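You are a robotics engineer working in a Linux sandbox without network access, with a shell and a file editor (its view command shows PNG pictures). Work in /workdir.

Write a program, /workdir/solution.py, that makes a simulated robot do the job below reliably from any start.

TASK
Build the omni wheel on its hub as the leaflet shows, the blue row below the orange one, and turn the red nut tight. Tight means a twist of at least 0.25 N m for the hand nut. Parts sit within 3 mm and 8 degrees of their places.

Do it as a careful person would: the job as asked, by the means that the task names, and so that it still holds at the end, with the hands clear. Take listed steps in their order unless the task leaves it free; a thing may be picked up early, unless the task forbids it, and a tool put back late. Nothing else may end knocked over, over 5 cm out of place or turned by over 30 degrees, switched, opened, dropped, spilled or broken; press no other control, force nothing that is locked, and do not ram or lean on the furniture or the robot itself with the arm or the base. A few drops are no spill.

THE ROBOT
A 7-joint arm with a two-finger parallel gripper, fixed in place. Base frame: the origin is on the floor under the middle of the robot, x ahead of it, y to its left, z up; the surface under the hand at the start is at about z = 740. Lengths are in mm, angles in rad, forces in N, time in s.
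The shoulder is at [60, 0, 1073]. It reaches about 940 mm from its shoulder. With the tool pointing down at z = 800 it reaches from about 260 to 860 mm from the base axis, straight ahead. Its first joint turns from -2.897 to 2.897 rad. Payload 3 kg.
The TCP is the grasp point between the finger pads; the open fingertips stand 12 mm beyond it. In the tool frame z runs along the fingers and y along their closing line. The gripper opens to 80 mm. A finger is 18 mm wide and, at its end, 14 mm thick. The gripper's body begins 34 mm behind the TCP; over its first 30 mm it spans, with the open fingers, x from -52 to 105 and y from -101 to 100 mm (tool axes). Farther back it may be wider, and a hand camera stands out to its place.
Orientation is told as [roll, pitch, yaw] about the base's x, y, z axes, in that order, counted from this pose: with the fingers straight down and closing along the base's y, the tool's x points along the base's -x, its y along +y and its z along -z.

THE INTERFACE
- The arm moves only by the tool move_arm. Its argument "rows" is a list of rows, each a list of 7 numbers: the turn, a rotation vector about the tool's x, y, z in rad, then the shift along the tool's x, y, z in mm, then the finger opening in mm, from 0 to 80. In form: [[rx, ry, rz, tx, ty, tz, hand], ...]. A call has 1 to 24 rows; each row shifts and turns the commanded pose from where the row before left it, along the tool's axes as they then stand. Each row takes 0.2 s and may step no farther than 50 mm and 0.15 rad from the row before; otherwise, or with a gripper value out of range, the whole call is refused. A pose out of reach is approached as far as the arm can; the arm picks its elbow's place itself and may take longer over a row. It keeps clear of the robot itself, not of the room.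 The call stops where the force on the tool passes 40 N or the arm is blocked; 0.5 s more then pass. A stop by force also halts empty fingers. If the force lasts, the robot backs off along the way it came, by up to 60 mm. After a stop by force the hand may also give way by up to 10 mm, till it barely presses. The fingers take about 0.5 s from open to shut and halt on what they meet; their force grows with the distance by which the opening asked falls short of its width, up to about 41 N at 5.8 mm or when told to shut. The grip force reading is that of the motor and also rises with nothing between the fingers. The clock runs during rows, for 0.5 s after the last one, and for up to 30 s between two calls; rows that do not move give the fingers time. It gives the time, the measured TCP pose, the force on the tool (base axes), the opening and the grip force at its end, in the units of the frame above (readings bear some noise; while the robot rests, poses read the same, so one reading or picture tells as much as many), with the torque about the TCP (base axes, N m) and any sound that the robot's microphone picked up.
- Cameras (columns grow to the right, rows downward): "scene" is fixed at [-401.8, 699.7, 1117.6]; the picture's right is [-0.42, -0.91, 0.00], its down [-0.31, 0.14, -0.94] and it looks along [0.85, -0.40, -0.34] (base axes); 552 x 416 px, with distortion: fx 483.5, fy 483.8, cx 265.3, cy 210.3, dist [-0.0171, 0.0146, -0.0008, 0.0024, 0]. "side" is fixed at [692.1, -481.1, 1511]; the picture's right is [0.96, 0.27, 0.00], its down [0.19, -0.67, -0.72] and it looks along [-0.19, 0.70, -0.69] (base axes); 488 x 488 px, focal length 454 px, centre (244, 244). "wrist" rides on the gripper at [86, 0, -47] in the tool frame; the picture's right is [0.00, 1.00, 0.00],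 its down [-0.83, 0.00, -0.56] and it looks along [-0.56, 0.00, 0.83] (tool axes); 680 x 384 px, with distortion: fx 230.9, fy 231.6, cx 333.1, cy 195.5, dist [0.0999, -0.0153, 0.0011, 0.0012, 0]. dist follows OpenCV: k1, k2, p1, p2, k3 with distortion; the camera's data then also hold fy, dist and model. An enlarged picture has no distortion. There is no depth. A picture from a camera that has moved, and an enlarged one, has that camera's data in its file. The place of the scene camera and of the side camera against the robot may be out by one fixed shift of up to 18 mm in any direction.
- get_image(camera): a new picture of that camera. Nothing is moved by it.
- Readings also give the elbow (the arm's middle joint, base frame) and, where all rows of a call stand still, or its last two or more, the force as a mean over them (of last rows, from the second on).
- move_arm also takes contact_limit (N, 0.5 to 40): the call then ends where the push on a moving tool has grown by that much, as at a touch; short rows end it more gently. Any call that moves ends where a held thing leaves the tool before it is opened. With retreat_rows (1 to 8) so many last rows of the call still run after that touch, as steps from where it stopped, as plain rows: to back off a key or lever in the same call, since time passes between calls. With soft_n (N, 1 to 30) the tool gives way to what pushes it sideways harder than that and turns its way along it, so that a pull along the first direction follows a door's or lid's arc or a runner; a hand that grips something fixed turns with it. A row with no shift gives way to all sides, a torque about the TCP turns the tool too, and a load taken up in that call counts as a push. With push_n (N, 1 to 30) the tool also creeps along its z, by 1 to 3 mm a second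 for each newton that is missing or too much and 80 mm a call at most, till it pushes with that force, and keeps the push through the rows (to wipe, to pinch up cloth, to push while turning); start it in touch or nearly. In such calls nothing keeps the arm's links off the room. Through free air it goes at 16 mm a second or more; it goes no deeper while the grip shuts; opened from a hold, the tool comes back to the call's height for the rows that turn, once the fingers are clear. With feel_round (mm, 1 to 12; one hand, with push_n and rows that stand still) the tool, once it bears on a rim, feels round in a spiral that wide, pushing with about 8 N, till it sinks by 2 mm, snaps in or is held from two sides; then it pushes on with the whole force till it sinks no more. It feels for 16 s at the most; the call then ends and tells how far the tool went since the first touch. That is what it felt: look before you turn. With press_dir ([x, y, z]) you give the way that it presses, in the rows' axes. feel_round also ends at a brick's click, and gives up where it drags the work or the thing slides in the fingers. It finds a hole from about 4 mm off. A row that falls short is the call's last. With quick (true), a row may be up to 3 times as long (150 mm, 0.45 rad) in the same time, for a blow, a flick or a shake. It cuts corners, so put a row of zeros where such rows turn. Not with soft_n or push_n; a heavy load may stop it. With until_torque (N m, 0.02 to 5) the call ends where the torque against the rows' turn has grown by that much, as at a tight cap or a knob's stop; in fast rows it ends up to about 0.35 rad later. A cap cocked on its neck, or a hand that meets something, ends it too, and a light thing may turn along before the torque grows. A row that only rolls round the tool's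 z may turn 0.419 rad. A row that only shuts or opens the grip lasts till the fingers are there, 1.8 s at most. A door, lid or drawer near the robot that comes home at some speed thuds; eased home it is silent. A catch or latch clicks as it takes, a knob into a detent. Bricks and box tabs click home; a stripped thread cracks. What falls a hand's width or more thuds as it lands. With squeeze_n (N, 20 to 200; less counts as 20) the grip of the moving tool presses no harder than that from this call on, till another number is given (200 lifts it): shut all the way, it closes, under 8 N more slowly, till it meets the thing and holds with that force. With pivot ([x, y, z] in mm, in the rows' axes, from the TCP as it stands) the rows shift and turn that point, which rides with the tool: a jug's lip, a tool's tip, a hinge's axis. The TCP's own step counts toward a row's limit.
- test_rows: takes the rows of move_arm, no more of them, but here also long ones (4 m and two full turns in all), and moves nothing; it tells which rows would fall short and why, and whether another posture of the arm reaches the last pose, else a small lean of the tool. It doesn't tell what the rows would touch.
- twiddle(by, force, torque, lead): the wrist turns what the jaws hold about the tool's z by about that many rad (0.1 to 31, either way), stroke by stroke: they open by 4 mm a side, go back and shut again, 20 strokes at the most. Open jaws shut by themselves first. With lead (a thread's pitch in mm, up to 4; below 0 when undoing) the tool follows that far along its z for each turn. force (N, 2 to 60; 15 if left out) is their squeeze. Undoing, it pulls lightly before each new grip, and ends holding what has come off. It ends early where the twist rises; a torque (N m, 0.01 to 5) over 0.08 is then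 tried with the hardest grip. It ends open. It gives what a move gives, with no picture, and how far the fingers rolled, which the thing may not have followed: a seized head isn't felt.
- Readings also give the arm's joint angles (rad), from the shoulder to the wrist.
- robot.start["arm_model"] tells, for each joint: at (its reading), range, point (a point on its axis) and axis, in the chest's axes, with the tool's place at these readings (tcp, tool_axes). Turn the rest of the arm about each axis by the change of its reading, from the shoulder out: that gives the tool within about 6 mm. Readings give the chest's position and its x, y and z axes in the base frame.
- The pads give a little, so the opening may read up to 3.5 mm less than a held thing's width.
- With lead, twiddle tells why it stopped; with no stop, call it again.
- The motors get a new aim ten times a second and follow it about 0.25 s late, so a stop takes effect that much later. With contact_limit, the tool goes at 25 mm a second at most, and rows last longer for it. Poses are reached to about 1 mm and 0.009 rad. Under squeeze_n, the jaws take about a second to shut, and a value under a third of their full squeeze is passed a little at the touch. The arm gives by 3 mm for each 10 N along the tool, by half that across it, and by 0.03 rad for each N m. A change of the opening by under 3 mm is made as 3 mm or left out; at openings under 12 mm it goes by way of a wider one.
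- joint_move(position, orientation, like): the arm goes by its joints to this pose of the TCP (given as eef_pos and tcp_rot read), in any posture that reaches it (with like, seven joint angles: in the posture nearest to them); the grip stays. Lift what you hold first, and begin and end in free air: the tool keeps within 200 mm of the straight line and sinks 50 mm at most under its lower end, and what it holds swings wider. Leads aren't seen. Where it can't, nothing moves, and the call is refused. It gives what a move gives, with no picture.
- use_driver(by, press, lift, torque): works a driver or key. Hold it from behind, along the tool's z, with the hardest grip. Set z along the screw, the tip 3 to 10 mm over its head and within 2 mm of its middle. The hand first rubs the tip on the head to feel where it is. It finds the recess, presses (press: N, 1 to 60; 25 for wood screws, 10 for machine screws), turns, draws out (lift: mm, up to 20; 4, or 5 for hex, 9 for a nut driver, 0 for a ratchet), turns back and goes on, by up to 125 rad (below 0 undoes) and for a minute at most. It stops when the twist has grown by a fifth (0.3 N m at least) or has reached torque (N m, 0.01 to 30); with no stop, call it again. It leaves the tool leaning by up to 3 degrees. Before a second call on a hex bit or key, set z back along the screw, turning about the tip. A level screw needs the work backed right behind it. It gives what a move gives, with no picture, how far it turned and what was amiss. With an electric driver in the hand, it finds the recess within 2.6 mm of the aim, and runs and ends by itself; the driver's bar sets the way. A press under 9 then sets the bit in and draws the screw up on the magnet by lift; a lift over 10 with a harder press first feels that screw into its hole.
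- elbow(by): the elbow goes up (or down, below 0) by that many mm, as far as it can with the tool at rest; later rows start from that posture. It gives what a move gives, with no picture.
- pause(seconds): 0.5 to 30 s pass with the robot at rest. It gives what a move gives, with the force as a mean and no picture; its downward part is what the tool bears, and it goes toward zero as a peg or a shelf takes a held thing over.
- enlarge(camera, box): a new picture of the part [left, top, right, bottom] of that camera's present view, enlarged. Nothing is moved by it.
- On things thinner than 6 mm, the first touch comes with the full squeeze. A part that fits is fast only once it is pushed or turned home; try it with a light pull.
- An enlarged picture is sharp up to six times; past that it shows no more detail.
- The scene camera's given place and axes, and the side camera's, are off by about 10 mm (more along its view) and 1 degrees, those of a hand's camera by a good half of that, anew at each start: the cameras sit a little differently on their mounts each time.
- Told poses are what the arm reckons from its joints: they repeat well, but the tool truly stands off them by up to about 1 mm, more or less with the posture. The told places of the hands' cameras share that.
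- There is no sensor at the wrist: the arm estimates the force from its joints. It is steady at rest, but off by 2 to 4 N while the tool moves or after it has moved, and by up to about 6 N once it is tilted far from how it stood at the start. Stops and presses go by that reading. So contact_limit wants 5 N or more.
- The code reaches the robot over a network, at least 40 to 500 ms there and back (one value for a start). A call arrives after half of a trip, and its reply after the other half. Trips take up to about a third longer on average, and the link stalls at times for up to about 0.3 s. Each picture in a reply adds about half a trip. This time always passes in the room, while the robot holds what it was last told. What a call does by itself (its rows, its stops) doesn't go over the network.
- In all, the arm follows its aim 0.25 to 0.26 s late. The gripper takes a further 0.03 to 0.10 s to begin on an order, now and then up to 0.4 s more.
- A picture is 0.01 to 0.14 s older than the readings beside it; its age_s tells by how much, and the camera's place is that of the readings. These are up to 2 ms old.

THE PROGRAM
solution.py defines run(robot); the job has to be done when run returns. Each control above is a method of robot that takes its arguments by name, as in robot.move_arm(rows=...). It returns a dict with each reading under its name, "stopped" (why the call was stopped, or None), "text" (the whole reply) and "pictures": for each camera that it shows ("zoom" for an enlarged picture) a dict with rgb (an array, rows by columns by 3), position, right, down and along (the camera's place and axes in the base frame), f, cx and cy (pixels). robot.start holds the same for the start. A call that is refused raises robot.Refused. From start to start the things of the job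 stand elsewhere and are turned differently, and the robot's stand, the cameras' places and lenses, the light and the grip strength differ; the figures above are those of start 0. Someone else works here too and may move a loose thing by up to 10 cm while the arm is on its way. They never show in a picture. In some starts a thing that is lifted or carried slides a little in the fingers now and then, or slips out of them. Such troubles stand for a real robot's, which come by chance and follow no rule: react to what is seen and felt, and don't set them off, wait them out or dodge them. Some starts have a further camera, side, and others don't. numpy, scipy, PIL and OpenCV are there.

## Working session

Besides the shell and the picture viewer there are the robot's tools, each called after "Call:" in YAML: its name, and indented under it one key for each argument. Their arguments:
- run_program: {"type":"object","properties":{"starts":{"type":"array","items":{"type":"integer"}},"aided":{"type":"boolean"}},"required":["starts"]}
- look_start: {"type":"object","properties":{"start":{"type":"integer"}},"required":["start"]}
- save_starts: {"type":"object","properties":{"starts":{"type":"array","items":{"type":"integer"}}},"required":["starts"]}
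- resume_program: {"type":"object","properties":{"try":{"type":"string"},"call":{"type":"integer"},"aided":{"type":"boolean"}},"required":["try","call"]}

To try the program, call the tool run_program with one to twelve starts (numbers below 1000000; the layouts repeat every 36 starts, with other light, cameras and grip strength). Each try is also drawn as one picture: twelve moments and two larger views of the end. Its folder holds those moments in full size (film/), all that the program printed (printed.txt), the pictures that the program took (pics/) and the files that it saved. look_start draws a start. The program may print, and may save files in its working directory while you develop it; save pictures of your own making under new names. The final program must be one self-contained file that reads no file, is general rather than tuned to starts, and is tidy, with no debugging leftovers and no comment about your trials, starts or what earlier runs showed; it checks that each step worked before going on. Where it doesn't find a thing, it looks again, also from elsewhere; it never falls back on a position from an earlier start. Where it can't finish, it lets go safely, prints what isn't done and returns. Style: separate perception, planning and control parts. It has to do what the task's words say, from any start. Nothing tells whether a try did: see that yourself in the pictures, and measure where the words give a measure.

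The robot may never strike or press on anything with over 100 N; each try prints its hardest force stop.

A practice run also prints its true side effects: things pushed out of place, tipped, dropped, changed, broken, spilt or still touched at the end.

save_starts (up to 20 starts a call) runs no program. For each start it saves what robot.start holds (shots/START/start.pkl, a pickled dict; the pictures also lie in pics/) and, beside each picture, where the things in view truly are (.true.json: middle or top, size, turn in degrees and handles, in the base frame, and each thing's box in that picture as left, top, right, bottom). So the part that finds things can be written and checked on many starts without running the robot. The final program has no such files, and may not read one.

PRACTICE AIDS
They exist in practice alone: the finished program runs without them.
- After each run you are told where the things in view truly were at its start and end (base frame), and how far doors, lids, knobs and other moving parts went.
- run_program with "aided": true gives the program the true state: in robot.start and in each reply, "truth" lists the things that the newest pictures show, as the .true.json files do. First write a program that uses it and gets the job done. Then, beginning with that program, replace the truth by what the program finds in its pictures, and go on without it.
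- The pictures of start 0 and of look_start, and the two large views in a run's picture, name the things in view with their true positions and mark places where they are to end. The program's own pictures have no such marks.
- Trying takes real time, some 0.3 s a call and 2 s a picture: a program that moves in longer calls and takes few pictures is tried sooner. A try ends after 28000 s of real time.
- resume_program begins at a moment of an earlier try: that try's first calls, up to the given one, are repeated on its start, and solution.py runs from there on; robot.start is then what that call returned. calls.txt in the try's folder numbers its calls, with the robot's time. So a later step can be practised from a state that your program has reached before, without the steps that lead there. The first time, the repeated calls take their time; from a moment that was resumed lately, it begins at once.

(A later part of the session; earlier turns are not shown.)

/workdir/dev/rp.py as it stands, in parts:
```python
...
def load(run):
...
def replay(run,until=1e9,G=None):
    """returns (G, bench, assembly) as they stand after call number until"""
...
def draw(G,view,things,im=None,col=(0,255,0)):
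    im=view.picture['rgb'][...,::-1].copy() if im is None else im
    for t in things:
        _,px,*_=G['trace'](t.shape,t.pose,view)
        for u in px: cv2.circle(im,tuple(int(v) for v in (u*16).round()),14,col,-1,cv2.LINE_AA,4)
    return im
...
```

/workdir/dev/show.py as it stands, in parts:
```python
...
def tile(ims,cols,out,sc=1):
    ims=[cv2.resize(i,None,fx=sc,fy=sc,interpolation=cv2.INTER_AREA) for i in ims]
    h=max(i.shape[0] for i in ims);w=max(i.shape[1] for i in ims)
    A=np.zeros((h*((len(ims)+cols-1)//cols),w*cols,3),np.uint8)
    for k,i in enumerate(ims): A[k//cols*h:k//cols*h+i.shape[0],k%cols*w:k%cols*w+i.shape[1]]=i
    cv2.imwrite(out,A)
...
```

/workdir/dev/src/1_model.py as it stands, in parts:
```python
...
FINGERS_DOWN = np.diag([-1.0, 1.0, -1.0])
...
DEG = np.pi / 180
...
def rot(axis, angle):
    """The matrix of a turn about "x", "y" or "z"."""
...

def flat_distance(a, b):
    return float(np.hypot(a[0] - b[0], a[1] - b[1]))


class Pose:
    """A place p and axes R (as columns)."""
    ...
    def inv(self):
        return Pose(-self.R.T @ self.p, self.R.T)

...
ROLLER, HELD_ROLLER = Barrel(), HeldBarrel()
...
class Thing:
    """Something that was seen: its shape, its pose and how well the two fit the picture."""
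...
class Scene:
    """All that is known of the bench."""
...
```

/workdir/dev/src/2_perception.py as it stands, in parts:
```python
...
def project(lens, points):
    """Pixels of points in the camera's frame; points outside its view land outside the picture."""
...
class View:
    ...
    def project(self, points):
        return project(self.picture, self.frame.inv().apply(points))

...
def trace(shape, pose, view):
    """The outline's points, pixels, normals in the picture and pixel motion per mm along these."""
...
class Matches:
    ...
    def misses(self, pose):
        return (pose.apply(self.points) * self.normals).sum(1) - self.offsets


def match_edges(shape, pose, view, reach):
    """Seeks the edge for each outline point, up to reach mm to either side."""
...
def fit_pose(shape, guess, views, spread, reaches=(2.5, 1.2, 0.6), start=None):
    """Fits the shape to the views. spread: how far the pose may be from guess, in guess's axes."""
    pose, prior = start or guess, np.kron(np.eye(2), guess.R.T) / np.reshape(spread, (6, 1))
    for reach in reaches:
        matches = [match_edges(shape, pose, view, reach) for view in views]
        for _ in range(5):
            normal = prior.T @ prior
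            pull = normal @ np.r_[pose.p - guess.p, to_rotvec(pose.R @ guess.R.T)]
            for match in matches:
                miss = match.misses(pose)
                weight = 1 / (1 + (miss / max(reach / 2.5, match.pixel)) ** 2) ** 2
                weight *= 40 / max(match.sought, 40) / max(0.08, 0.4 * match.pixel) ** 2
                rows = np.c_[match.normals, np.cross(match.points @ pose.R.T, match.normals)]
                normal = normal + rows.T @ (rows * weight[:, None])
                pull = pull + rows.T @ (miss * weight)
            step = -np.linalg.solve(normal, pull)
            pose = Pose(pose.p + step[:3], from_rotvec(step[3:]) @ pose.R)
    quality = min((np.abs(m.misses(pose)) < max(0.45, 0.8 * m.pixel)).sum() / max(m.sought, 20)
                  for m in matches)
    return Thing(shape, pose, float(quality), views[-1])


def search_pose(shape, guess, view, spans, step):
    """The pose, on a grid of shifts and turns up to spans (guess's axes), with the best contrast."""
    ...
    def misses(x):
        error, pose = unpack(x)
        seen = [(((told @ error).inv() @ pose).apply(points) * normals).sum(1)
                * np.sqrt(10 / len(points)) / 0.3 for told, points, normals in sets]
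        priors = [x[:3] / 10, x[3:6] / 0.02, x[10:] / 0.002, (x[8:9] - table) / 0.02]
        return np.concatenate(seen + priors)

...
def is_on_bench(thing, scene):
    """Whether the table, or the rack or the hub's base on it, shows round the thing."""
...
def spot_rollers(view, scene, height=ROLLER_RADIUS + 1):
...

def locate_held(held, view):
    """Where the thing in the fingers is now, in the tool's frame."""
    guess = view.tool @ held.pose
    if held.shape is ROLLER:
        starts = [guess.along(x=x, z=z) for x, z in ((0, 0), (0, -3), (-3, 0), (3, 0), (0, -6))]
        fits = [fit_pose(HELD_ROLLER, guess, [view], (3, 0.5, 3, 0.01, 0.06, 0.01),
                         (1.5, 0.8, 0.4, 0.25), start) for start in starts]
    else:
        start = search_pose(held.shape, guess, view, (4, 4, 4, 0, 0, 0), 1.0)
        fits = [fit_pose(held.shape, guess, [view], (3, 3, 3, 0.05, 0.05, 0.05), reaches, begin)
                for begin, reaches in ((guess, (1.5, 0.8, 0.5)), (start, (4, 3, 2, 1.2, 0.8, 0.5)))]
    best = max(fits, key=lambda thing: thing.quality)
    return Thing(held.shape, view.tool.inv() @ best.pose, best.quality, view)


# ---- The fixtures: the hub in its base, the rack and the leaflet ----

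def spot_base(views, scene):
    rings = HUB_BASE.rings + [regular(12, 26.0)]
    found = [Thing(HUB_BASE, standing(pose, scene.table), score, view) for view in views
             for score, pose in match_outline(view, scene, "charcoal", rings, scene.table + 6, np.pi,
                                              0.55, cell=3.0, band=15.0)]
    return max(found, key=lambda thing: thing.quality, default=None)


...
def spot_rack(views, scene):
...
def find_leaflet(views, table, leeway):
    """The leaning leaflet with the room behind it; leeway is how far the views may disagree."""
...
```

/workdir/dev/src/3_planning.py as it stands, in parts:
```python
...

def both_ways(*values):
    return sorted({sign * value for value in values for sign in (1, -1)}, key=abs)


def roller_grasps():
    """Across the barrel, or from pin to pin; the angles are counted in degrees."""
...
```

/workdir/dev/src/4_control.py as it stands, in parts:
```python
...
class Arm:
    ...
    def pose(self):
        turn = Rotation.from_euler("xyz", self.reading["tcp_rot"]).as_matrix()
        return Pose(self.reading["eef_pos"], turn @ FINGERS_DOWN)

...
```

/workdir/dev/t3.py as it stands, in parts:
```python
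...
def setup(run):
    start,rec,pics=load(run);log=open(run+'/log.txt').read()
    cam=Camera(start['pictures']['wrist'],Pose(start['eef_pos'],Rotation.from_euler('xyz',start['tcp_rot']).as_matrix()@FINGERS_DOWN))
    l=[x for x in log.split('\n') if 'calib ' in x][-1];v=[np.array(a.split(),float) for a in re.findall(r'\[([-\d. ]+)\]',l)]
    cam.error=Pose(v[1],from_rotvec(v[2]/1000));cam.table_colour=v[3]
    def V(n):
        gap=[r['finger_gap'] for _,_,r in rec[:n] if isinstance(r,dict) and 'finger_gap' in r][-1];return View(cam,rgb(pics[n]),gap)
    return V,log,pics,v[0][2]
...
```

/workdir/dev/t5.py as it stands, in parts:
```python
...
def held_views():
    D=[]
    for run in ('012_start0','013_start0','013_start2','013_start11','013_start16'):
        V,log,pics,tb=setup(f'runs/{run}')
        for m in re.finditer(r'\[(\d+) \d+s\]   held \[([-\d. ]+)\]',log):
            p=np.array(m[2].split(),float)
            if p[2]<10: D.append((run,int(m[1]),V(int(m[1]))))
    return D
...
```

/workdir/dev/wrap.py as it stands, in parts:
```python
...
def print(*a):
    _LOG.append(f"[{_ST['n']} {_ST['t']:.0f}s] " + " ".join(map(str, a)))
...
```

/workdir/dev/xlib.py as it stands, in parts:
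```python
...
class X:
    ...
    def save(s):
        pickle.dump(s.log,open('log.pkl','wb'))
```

```bash
cd /workdir && python - <<'EOF'
import sys;sys.path.insert(0,'dev');from ed import *
sub(P,[("""    quality = min((np.abs(m.misses(pose)) < max(0.45, 0.8 * m.pixel)).sum() / max(m.sought, 20)
                  for m in matches)
""","""    leeway = min(0.45, 0.6 * reaches[-1] + 0.1)
    quality = min((np.abs(m.misses(pose)) < max(leeway, 0.8 * m.pixel)).sum() / max(m.sought, 20)
                  for m in matches)
"""),
(("def locate_held(held, view):","# ---- The fixtures"),'''def locate_held(held, view):
    """Where the thing in the fingers is now, in the tool's frame.

    It may have slid along the pads, and turned about the line along which they close.
    """
    shape, spread, reaches = held.shape, (4, 4, 4, 0.03, 0.03, 0.03), (2.5, 1.5, 0.8, 0.5)
    if shape is ROLLER:
        shape, spread, reaches = HELD_ROLLER, (4, 0.5, 4, 0.01, 0.1, 0.01), (1.5, 0.8, 0.4, 0.15)
    best = fit_pose(shape, view.tool @ held.pose, [view], spread, reaches)
    for turn in both_ways(0, 4, 8, 12, 16, 20, 25, 30, 36):
        if best.quality > 0.8:
            break
        guess = view.tool @ Pose(held.pose.p, rot("y", turn * DEG) @ held.pose.R)
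        across = np.abs(held.pose.R[1]) > 0.9
        start = search_pose(shape, guess, view, [*np.where(across, 0, 9), 0, 0, 0], 1.0)
        found = fit_pose(shape, start, [view], spread, reaches)
        best = found if found.quality > best.quality + 0.05 else best
    return Thing(held.shape, view.tool.inv() @ best.pose, best.quality, view)


''')])
sub(L,[("""def both_ways(*values):
    return sorted({sign * value for value in values for sign in (1, -1)}, key=abs)


""","")])
sub(M,[("""def flat_distance(a, b):""","""def both_ways(*values):
    return sorted({sign * value for value in values for sign in (1, -1)}, key=abs)


def flat_distance(a, b):""")])
EOF
cat > dev/t6.py <<'EOF'
import sys,time;sys.path.insert(0,'dev');from t5 import *
D=held_views();ims=[]
for run,n,v in D:
    t0=time.time()
    h=locate_held(Thing(ROLLER,Pose((0,0,6),FINGERS_DOWN)),v)
    print(run,n,h.pose.p,round(np.arcsin(h.pose.R[2,0])/DEG,1),round(h.quality,2),round(time.time()-t0,1))
    if n in(172,176,362,365) and '11' in run or h.quality<.75: ims.append(draw(G,v,[Thing(HELD_ROLLER,v.tool@h.pose)]))
tile(ims,4,'dev/m.png',.8)
EOF
time python dev/t6.py
```

```text
012_start0 133 [ 0.82 -0.01  5.43] -1.3 1.0 0.0
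012_start0 137 [ 0.68 -0.02  5.55] -1.3 0.93 0.0
012_start0 154 [ 0.98 -0.06  5.58] 9.8 0.99 0.0
012_start0 159 [ 1.03 -0.03  5.58] 10.0 0.94 0.0
012_start0 175 [ 0.83 -0.    6.2 ] -0.5 0.86 0.0
012_start0 179 [ 1.19 -0.03  5.79] -0.9 0.97 0.0
012_start0 197 [ 1.19 -0.06  5.28] -1.1 0.92 0.0
012_start0 201 [ 1.19 -0.07  5.27] -1.1 0.97 0.0
012_start0 217 [ 1.71 -0.02  5.64] -0.9 0.95 0.0
012_start0 221 [ 1.79 -0.05  5.56] -0.9 0.97 0.0
012_start0 238 [ 0.27 -0.07  5.69] -1.2 0.93 0.0
012_start0 242 [ 0.38 -0.04  5.56] -1.1 0.98 0.0
013_start0 133 [1.15 0.15 5.93] 8.1 0.96 0.0
013_start0 136 [3.01 0.13 4.13] 6.7 0.81 0.0
013_start2 138 [ 0.94 -0.09  5.66] -4.7 0.78 0.3
013_start2 141 [ 0.83 -0.13  5.78] -4.7 0.86 0.0
013_start2 344 [ 0.72 -0.1   5.67] 7.9 0.93 0.0
013_start2 347 [ 0.87 -0.11  5.6 ] 8.1 0.87 0.1
013_start2 382 [ 0.86 -0.06  5.67] -4.9 0.83 0.0
013_start2 385 [ 0.37 -0.03  6.01] -5.2 0.82 0.0
013_start2 401 [ 1.06 -0.07  6.19] 7.8 0.99 0.0
013_start2 404 [ 1.1  -0.12  6.28] 7.9 0.93 0.0
013_start11 135 [1.4  0.39 4.89] 7.9 0.83 0.0
013_start11 138 [1.58 0.36 4.82] 8.1 0.97 0.0
013_start11 172 [1.03 0.2  5.19] -4.5 0.83 0.0
013_start11 176 [0.77 0.18 5.39] -4.6 0.83 0.0
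013_start11 214 [1.07 0.21 4.7 ] 8.2 0.96 0.0
013_start11 231 [0.97 0.17 5.63] 7.9 0.92 0.0
013_start11 234 [1.01 0.16 5.67] 8.1 0.85 0.0
013_start11 362 [0.66 0.19 4.9 ] -4.2 0.82 0.0
013_start11 365 [0.17 0.18 6.89] -3.9 0.68 0.2
013_start16 233 [0.57 0.26 5.71] 8.6 0.82 0.0
013_start16 236 [0.48 0.28 5.78] 8.6 0.86 0.0
013_start16 385 [0.66 0.3  5.02] -3.6 0.75 0.3
013_start16 388 [0.73 0.28 4.89] -3.7 0.93 0.0
real	0m2.817s
user	0m2.766s
sys	0m0.217s
```

```bash
cd /workdir && sed -i 's/        if best.quality > 0.8:/        if best.quality > 0.92:/' dev/src/2_perception.py && grep -n "no clear way" -B4 runs/013_start16/log.txt | head -12 | cut -c1-150; cat > dev/t7.py <<'EOF'
import sys;sys.path.insert(0,'dev');import rp,pickle,numpy as np
run,n=sys.argv[1],int(sys.argv[2])
G,b,a=rp.replay(run,n)
for t in b.scene.loose: print(G['_f'](t), round(t.range) if t.view else None)
print('hub',b.scene.hub.pose.p,'aim',b.arm.aim.p)
EOF
(timeout 560 python dev/t7.py runs/013_start0 331 > /tmp/a.txt 2>&1 &) ; timeout 560 python dev/t7.py runs/013_start16 $(grep "no clear way" runs/013_start16/log.txt | head -1 | sed 's/\[\([0-9]*\) .*/\1/') ; sleep 20; cat /tmp/a.txt
```

```text
37-[186 280s]  measured roller [380.6 122.  752.3] yaw 90.1 tilt 7.3 q 0.69
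38-[190 286s]  picked final=False gap 20.0 open 34 tilt 7 hand [0.  0.  8.5] yaw 180
39-[193 290s]   stop: stopped in row 8: the force on the tool changed by as much as was asked; the commanded pos [381.3, 121.8, 760.8] [-0.3, 1.2, 0.9
40-[195 292s]  released roller [381.3 121.4 752.6] yaw 90.3 tilt 0.3 q 0.00
41:[201 298s] Trying again: there is no clear way.
--
50-[236 349s]   carrier [474.3 -40.4 775.4] -29.62 q 0.85
51-[241 355s]  released roller [531.9 -73.2 786.7] yaw 60.6 tilt 17.1 q 0.00
52-[242 355s]   carrier [474.4 -40.7 775.3] -29.53 q 0.94
53-[242 355s] SEAT True off [ 0.3 -0.1  0.2] axle [-0.2 -0.2] q 0.70
54:[245 359s] Trying again: there is no clear way.
55-[254 378s]  measured roller [ 499.9 -457.5  752.6] yaw 134.6 tilt 1.0 q 0.70
orangeCarrier [553.6 150.2 740.8] yaw 47.6 tilt 0.0 q 0.90 230
roller [ 536.9 -554.7  750.6] yaw 93.9 tilt 9.5 q 0.98 596
roller [ 336.6 -441.9  749.4] yaw 1.3 tilt 0.3 q 0.94 505
roller [ 303.3 -318.1  748.2] yaw 68.7 tilt 5.7 q 0.74 209
roller [ 403.8 -467.6  749.9] yaw 91.1 tilt 6.5 q 0.90 521
roller [ 494.9 -446.5  749. ] yaw 118.8 tilt 0.6 q 0.95 399
roller [ 574.7 -654.6  753.7] yaw 85.9 tilt 2.9 q 0.68 667
roller [ 575.3 -712.3  752.9] yaw 91.8 tilt 3.7 q 0.60 705
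roller [ 574.5 -672.6  754. ] yaw 88.0 tilt 3.7 q 0.59 678
nut [ 653.6 -407.3  741.1] yaw 7.9 tilt 0.0 q 0.73 338
roller [286.  -11.5 746.8] yaw 145.1 tilt 5.9 q 0.94 290
blueCover [336.1 397.7 740.2] yaw 38.9 tilt 0.0 q 0.96 280
orangeCover [537.7 367.9 740.8] yaw 1.5 tilt 0.0 q 0.85 267
roller [ 672.1 -312.3  746.4] yaw 36.2 tilt 2.7 q 0.97 295
roller [ 600.7 -199.5  746.4] yaw 0.1 tilt 0.8 q 0.94 221
roller [ 579.4 -137.3  747.6] yaw 134.5 tilt 8.1 q 0.96 236
roller [499.8 -84.6 751.8] yaw 97.3 tilt 0.4 q 0.66 314
roller [447.  -92.9 753.6] yaw -173.1 tilt 2.4 q 0.57 277
roller [ 363.9 -137.8  747.3] yaw 44.9 tilt 7.4 q 0.96 236
roller [379.2 119.3 747.5] yaw 87.6 tilt 6.8 q 0.93 273
roller [418.2 261.8 746. ] yaw -0.9 tilt 6.4 q 0.91 237
hub [475. -40. 775.] aim [421.9 252.5 923.1]
```

```bash
cd /workdir && cat /tmp/a.txt; python dev/rp.py runs/013_start16 3 0.9 1-12 
```

```text
(no output)
```

View /workdir/dev/m.png

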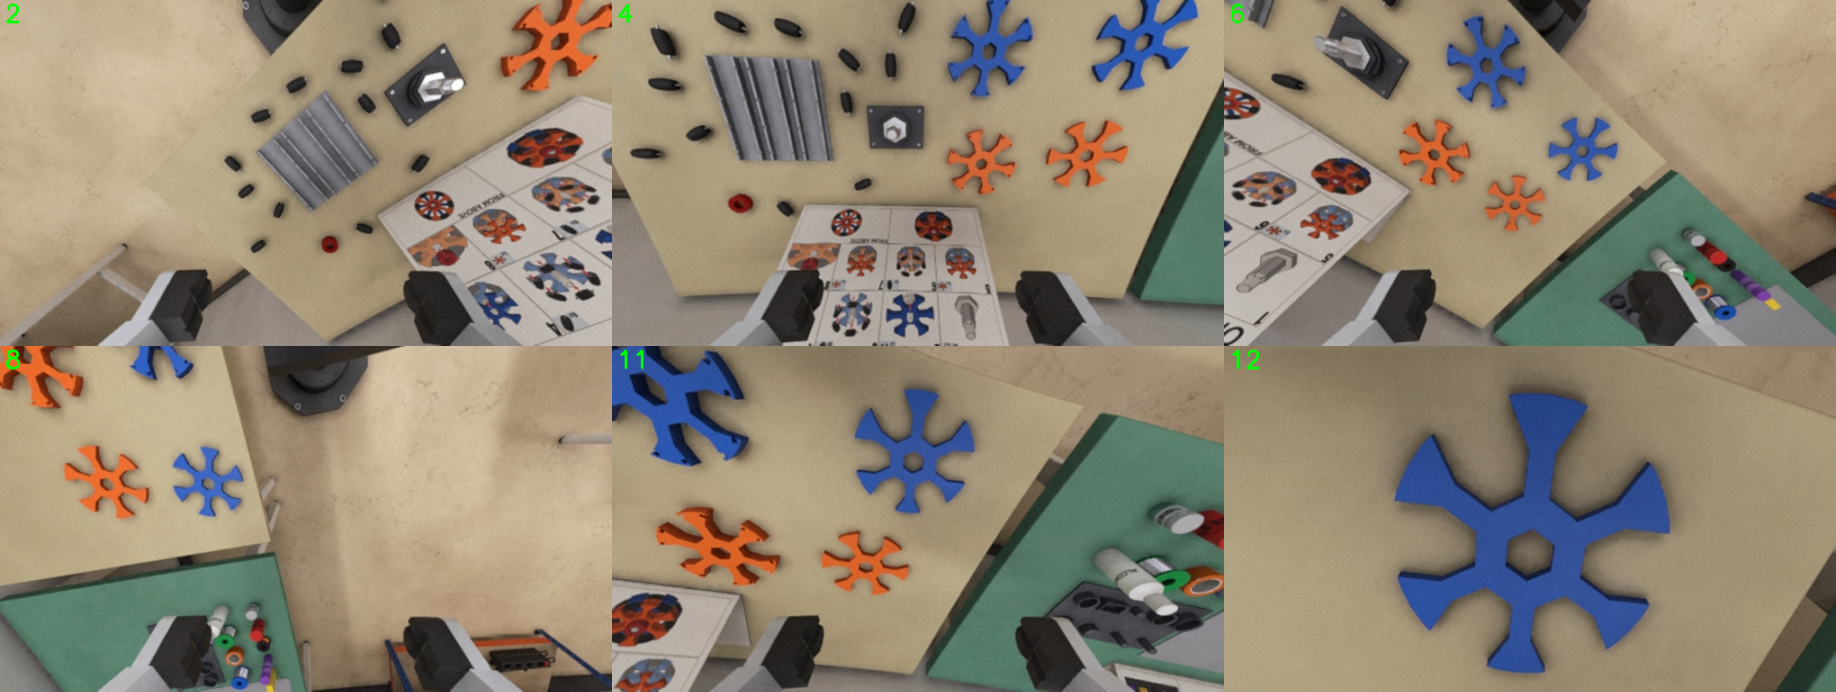

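```bash
cd /workdir && pkill -f t7.py; cat > dev/t8.py <<'EOF'
import sys,time,json;sys.path.insert(0,'dev');from t3 import *
np.set_printoptions(precision=1,suppress=True,linewidth=200)
rows=[]
for s in (0,2,11,16):
    run=f'runs/013_start{s}';V,log,pics,tb=setup(run);start,rec,_=load(run)
    known=[np.array(m[1].split(),float) for m in re.finditer(r'(?:released|measured) roller \[([-\d. ]+)\]',log)]
    for f in glob.glob(f'shots/{s}/pics/*.true.json'): known+=[np.array(t['centre']) for t in json.load(open(f))['things'] if 'roller' in t['name']]
    hub=np.array(re.findall(r'\] hub \[([-\d. ]+)\]',log)[-1].split(),float)
    sc=Scene(table=tb)
    wide=[r['pictures']['wrist']['n'] for n,k,r in rec if n=='get_image']
    sc.leaflet=find_leaflet([V(n) for n in wide[:6]],tb,4.0)
    sc.base=spot_base([V(n) for n in wide[:6]],sc);sc.rack=spot_rack([V(n) for n in wide[:6]],sc)
    for n in wide[:10]+wide[10::3]:
        v=V(n)
        for t in spot_rollers(v,sc):
            if t.range>750 or not is_on_bench(t,sc) or flat_distance(t.pose.p,hub)<75: continue
            d=min(flat_distance(t.pose.p,k) for k in known)
            rows.append((s,n,*t.pose.p,t.pose.tilt/DEG,t.range,d,100*t.quality,match_edges(ROLLER,t.pose,v,.8).sought))
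R=np.array(rows);np.save('/tmp/R.npy',R)
real=R[R[:,7]<14];print(len(real),'q pct',np.percentile(real[:,8],[1,5,10,25,50]),'z',np.percentile(real[:,4],[5,50,95]),'d',np.percentile(real[:,7],[50,90,99]))
print(real[real[:,8]<75]);print('false');f=R[R[:,7]>=14];print(f[f[:,8]>45])
EOF
time python dev/t8.py
```

```text
437 q pct [21.5 32.  38.9 58.3 93.3] z [748.6 751.  754.5] d [ 3.  10.2 13.6]
[[  0.    2.  587.6 ...   2.   66.7  90. ]
 [  0.    2.  370.8 ...   3.3  46.5  71. ]
 [  0.    4.  604.9 ...   3.   67.8  90. ]
 ...
 [ 16.  426.  421.2 ...   4.8  70.   90. ]
 [ 16.  435.  425.  ...   6.1  71.1  90. ]
 [ 16.  435.  299.7 ...  13.1  53.3  90. ]]
false
[[   0.     2.   106.3  760.7  751.2    2.6  606.3  426.9   48.9   90. ]
 [   0.     2.   227.4  894.6  753.2    1.6  709.8  531.    45.6   90. ]
 [   0.     4.   -26.7  623.   753.2    0.   695.1  390.5   50.8   59. ]
 [   0.     6.   949.9 -115.4  753.9    0.5  703.8  159.6   52.2   90. ]
 [   0.     8.   842.  -210.1  752.9    1.8  677.2  222.7   53.3   90. ]
 [   0.     8.   125.2 -642.3  752.8    0.9  644.4  756.1   48.9   90. ]
 [   0.     8.    69.5 -769.2  752.7    1.7  750.   888.7   47.8   71. ]
 [   0.     8.    33.2 -695.7  753.4    2.3  713.2  858.    47.1   68. ]
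 [   0.    16.    16.7  233.7  754.     3.3  429.9  281.3   48.9   90. ]
 [   0.    16.   124.7  234.1  754.6    3.1  352.9  192.    48.9   90. ]
 [   0.    16.   157.5  234.4  754.8    3.   332.8  169.1   47.8   90. ]
 [   0.    16.    70.5  234.   754.3    3.3  389.7  234.9   46.7   90. ]
 [   0.    16.    38.1  233.6  753.7    2.9  413.9  262.6   46.7   90. ]
 [   0.    40.   -61.8  597.4  753.8    2.   363.7  402.2   74.5   47. ]
 [   0.    40.   -45.5  616.2  752.9    1.9  357.1  400.5   50.    56. ]
 [   0.    80.   755.3  107.   754.9    0.4  349.9   83.6   55.6   90. ]
 [   0.    80.   769.2  121.   755.     0.5  346.6   96.9   53.3   90. ]
 [   0.   340.   590.1  329.4  755.5    0.6  294.9   22.3   52.2   90. ]
 [   2.     4.   901.9   68.7  753.8    1.7  738.7  126.6   56.7   90. ]
 [   2.     4.   178.8  204.1  753.4    5.8  488.5  189.9   47.4   78. ]
 [   2.     6.   516.4  518.9  751.7    0.7  706.9   14.4   96.7   90. ]
 [   2.     6.   858.6   15.8  753.4    1.7  632.4  105.9   48.9   90. ]
 [   2.     8.   770.8   95.7  751.2    2.9  721.1   14.4   94.4   90. ]
 [   2.     8.   752.9  -78.   751.5    3.1  645.7  161.6   48.9   90. ]
 [   2.    11.   477.7  240.6  753.4    0.4  460.9   14.3   48.9   90. ]
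 [   2.    11.   522.8  228.3  751.8    4.4  500.1   17.6   47.8   90. ]
 [   2.    16.   154.   385.   752.1    0.1  313.9  119.4   46.7   90. ]
 [   2.    30.   592.8  198.5  752.9    0.2  394.1   61.8   46.9   49. ]
 [   2.   206.   404.8  309.3  751.5    0.3  323.3   14.4   47.3   56. ]
 [   2.   282.   769.6  328.5  755.2    1.7  396.1   14.1   47.8   90. ]
 [   2.   282.   759.4   88.8  752.7    0.7  307.4   17.8   47.8   90. ]
 [   2.   473.   482.5  237.5  750.9    7.5  399.    16.8   55.    80. ]
 [  11.     2.   632.9 -656.1  754.9    0.1  700.3  153.1   50.    90. ]
 [  11.     6.   177.7  200.2  752.8    0.6  495.8  352.8   52.8   90. ]
 [  11.     6.   636.9  562.1  753.3    0.2  650.9  333.    45.6   90. ]
 [  11.     8.   508.1  564.5  755.     0.3  644.3  327.5   62.2   90. ]
 [  11.    11.   722.9  -91.7  754.7    3.8  410.9   23.    45.6   90. ]
 [  11.    43.   513.2  560.   755.9    0.8  323.1  322.4   52.7   75. ]
 [  11.    43.   571.3  557.9  757.1    0.7  331.2  318.5   52.2   90. ]
 [  11.    43.   607.2  557.4  757.3    1.4  342.   322.1   48.9   90. ]
 [  11.    43.   629.7  557.3  757.2    1.8  350.8  326.6   47.8   90. ]
 [  11.    43.   679.1  558.   756.5    2.2  374.9  342.3   47.8   90. ]
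 [  11.    43.   662.1  556.2  757.8    2.7  364.4  334.7   45.6   90. ]
 [  11.    49.   539.3   18.2  752.1    1.4  349.5   51.5   46.7   90. ]
 [  11.   247.   666.4   84.2  750.     2.6  283.3   69.7   94.4   90. ]
 [  11.   302.   668.2   83.   750.7    5.7  348.1   69.8   97.8   90. ]
 [  11.   302.   687.9   19.9  753.7    4.6  359.8   28.5   64.4   90. ]
 [  11.   344.   668.9   83.   750.3    5.3  338.2   70.3   96.7   90. ]
 [  11.   344.   680.8   21.   754.     2.1  341.9   29.    64.4   90. ]
 [  11.   374.   666.1   83.9  750.5    4.2  268.2   69.3   96.7   90. ]
 [  11.   374.   696.6  -14.   755.1    2.1  312.4   15.8   53.3   90. ]
 [  11.   405.   666.4   85.6  751.9    0.9  278.4   70.8   92.2   90. ]
 [  11.   405.   678.7   16.1  751.9    5.5  235.6   24.3   47.8   90. ]
 [  16.     2.   574.7 -653.6  753.6    2.6  666.   108.1   70.    90. ]
 [  16.     2.   575.4 -713.8  752.8    2.9  706.4  165.8   64.9   85. ]
 [  16.     2.   574.8 -678.1  753.5    3.7  681.9  131.3   58.9   90. ]
 [  16.     6.   176.1  197.5  751.9    0.1  483.4  218.    66.1   61. ]
 [  16.     6.   227.1  140.9  752.9    2.5  475.4  154.6   55.9   67. ]
 [  16.     8.   444.4  568.3  753.6    1.1  598.3  308.2   56.7   90. ]
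 [  16.     8.   152.2  239.5  753.2    0.2  470.1  256.9   51.1   90. ]
 [  16.     8.   152.3  215.2  752.9    0.7  476.8  246.6   50.6   79. ]
 [  16.     8.   628.3  581.5  752.8    1.2  719.   381.4   48.9   90. ]
 [  16.    16.   231.3  196.4  750.5    0.6  383.1  166.8   53.3   90. ]
 [  16.    16.   231.2  220.8  750.2    0.3  370.2  179.1   45.6   90. ]
 [  16.    43.   228.8   99.4  753.     2.2  245.6  128.4   45.5   64. ]
 [  16.    46.   656.9  579.9  753.2    1.2  328.1  396.2   45.3   53. ]
 [  16.   180.   363.3  563.2  751.9    2.   399.7  307.9   47.8   90. ]
 [  16.   180.   380.   564.1  751.4    2.1  394.5  306.1   46.2   79. ]
 [  16.   201.   196.6  198.9  752.6    0.3  372.3  199.4   45.6   90. ]
 [  16.   248.   432.4 -259.9  755.1    0.6  408.7  121.7   50.    90. ]
 [  16.   313.   547.8  -68.4  753.9    0.   247.9   16.6   50.    90. ]
 [  16.   364.   300.5  -20.4  754.1    1.4  331.    14.6   51.1   90. ]]
real	1m40.058s
user	1m41.308s
sys	0m1.773s
```

```bash
cd /workdir && cat > dev/t9.py <<'EOF'
import sys,time,json;sys.path.insert(0,'dev');from t3 import *
np.set_printoptions(precision=1,suppress=True,linewidth=200,threshold=100000)
R=np.load('/tmp/R.npy');real=R[R[:,7]<14]
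good=real[real[:,8]>=80]
bad=[r for r in real[real[:,8]<80] if not any((good[:,0]==r[0])&(good[:,1]==r[1])&(np.hypot(good[:,2]-r[2],good[:,3]-r[3])<30))]
print(len(good),len(bad),np.percentile(np.array(bad)[:,6],[10,50,90]),np.percentile(good[:,6],[10,50,90]))
ims=[];S={}
for r in bad[::max(1,len(bad)//32)][:32]:
    s,n=int(r[0]),int(r[1])
    if s not in S:S[s]=setup(f'runs/013_start{s}')
    V,log,pics,tb=S[s];v=V(n)
    t=min(spot_rollers(v,Scene(table=tb)),key=lambda t:flat_distance(t.pose.p,r[2:4]))
    c=v.project(t.pose.p[None])[0];im=cv2.warpAffine(v.picture['rgb'][...,::-1].copy(),np.array([[3,0,110-3*c[0]],[0,3,110-3*c[1]]]),(220,220))
    for u in trace(ROLLER,t.pose,v)[1]: cv2.circle(im,tuple(int(x) for x in ((u-c)*3+110).round()),0,(0,255,0),-1)
    cv2.putText(im,f'{t.quality:.2f} {t.range:.0f}',(3,15),0,.5,(0,255,255),1);ims.append(im)
tile(ims,8,'dev/m.png',1)
EOF
time python dev/t9.py
```

```text
296 128 [270.9 336.4 442.8] [230.8 332.7 623.7]
real	0m23.517s
user	0m23.535s
sys	0m0.190s
```

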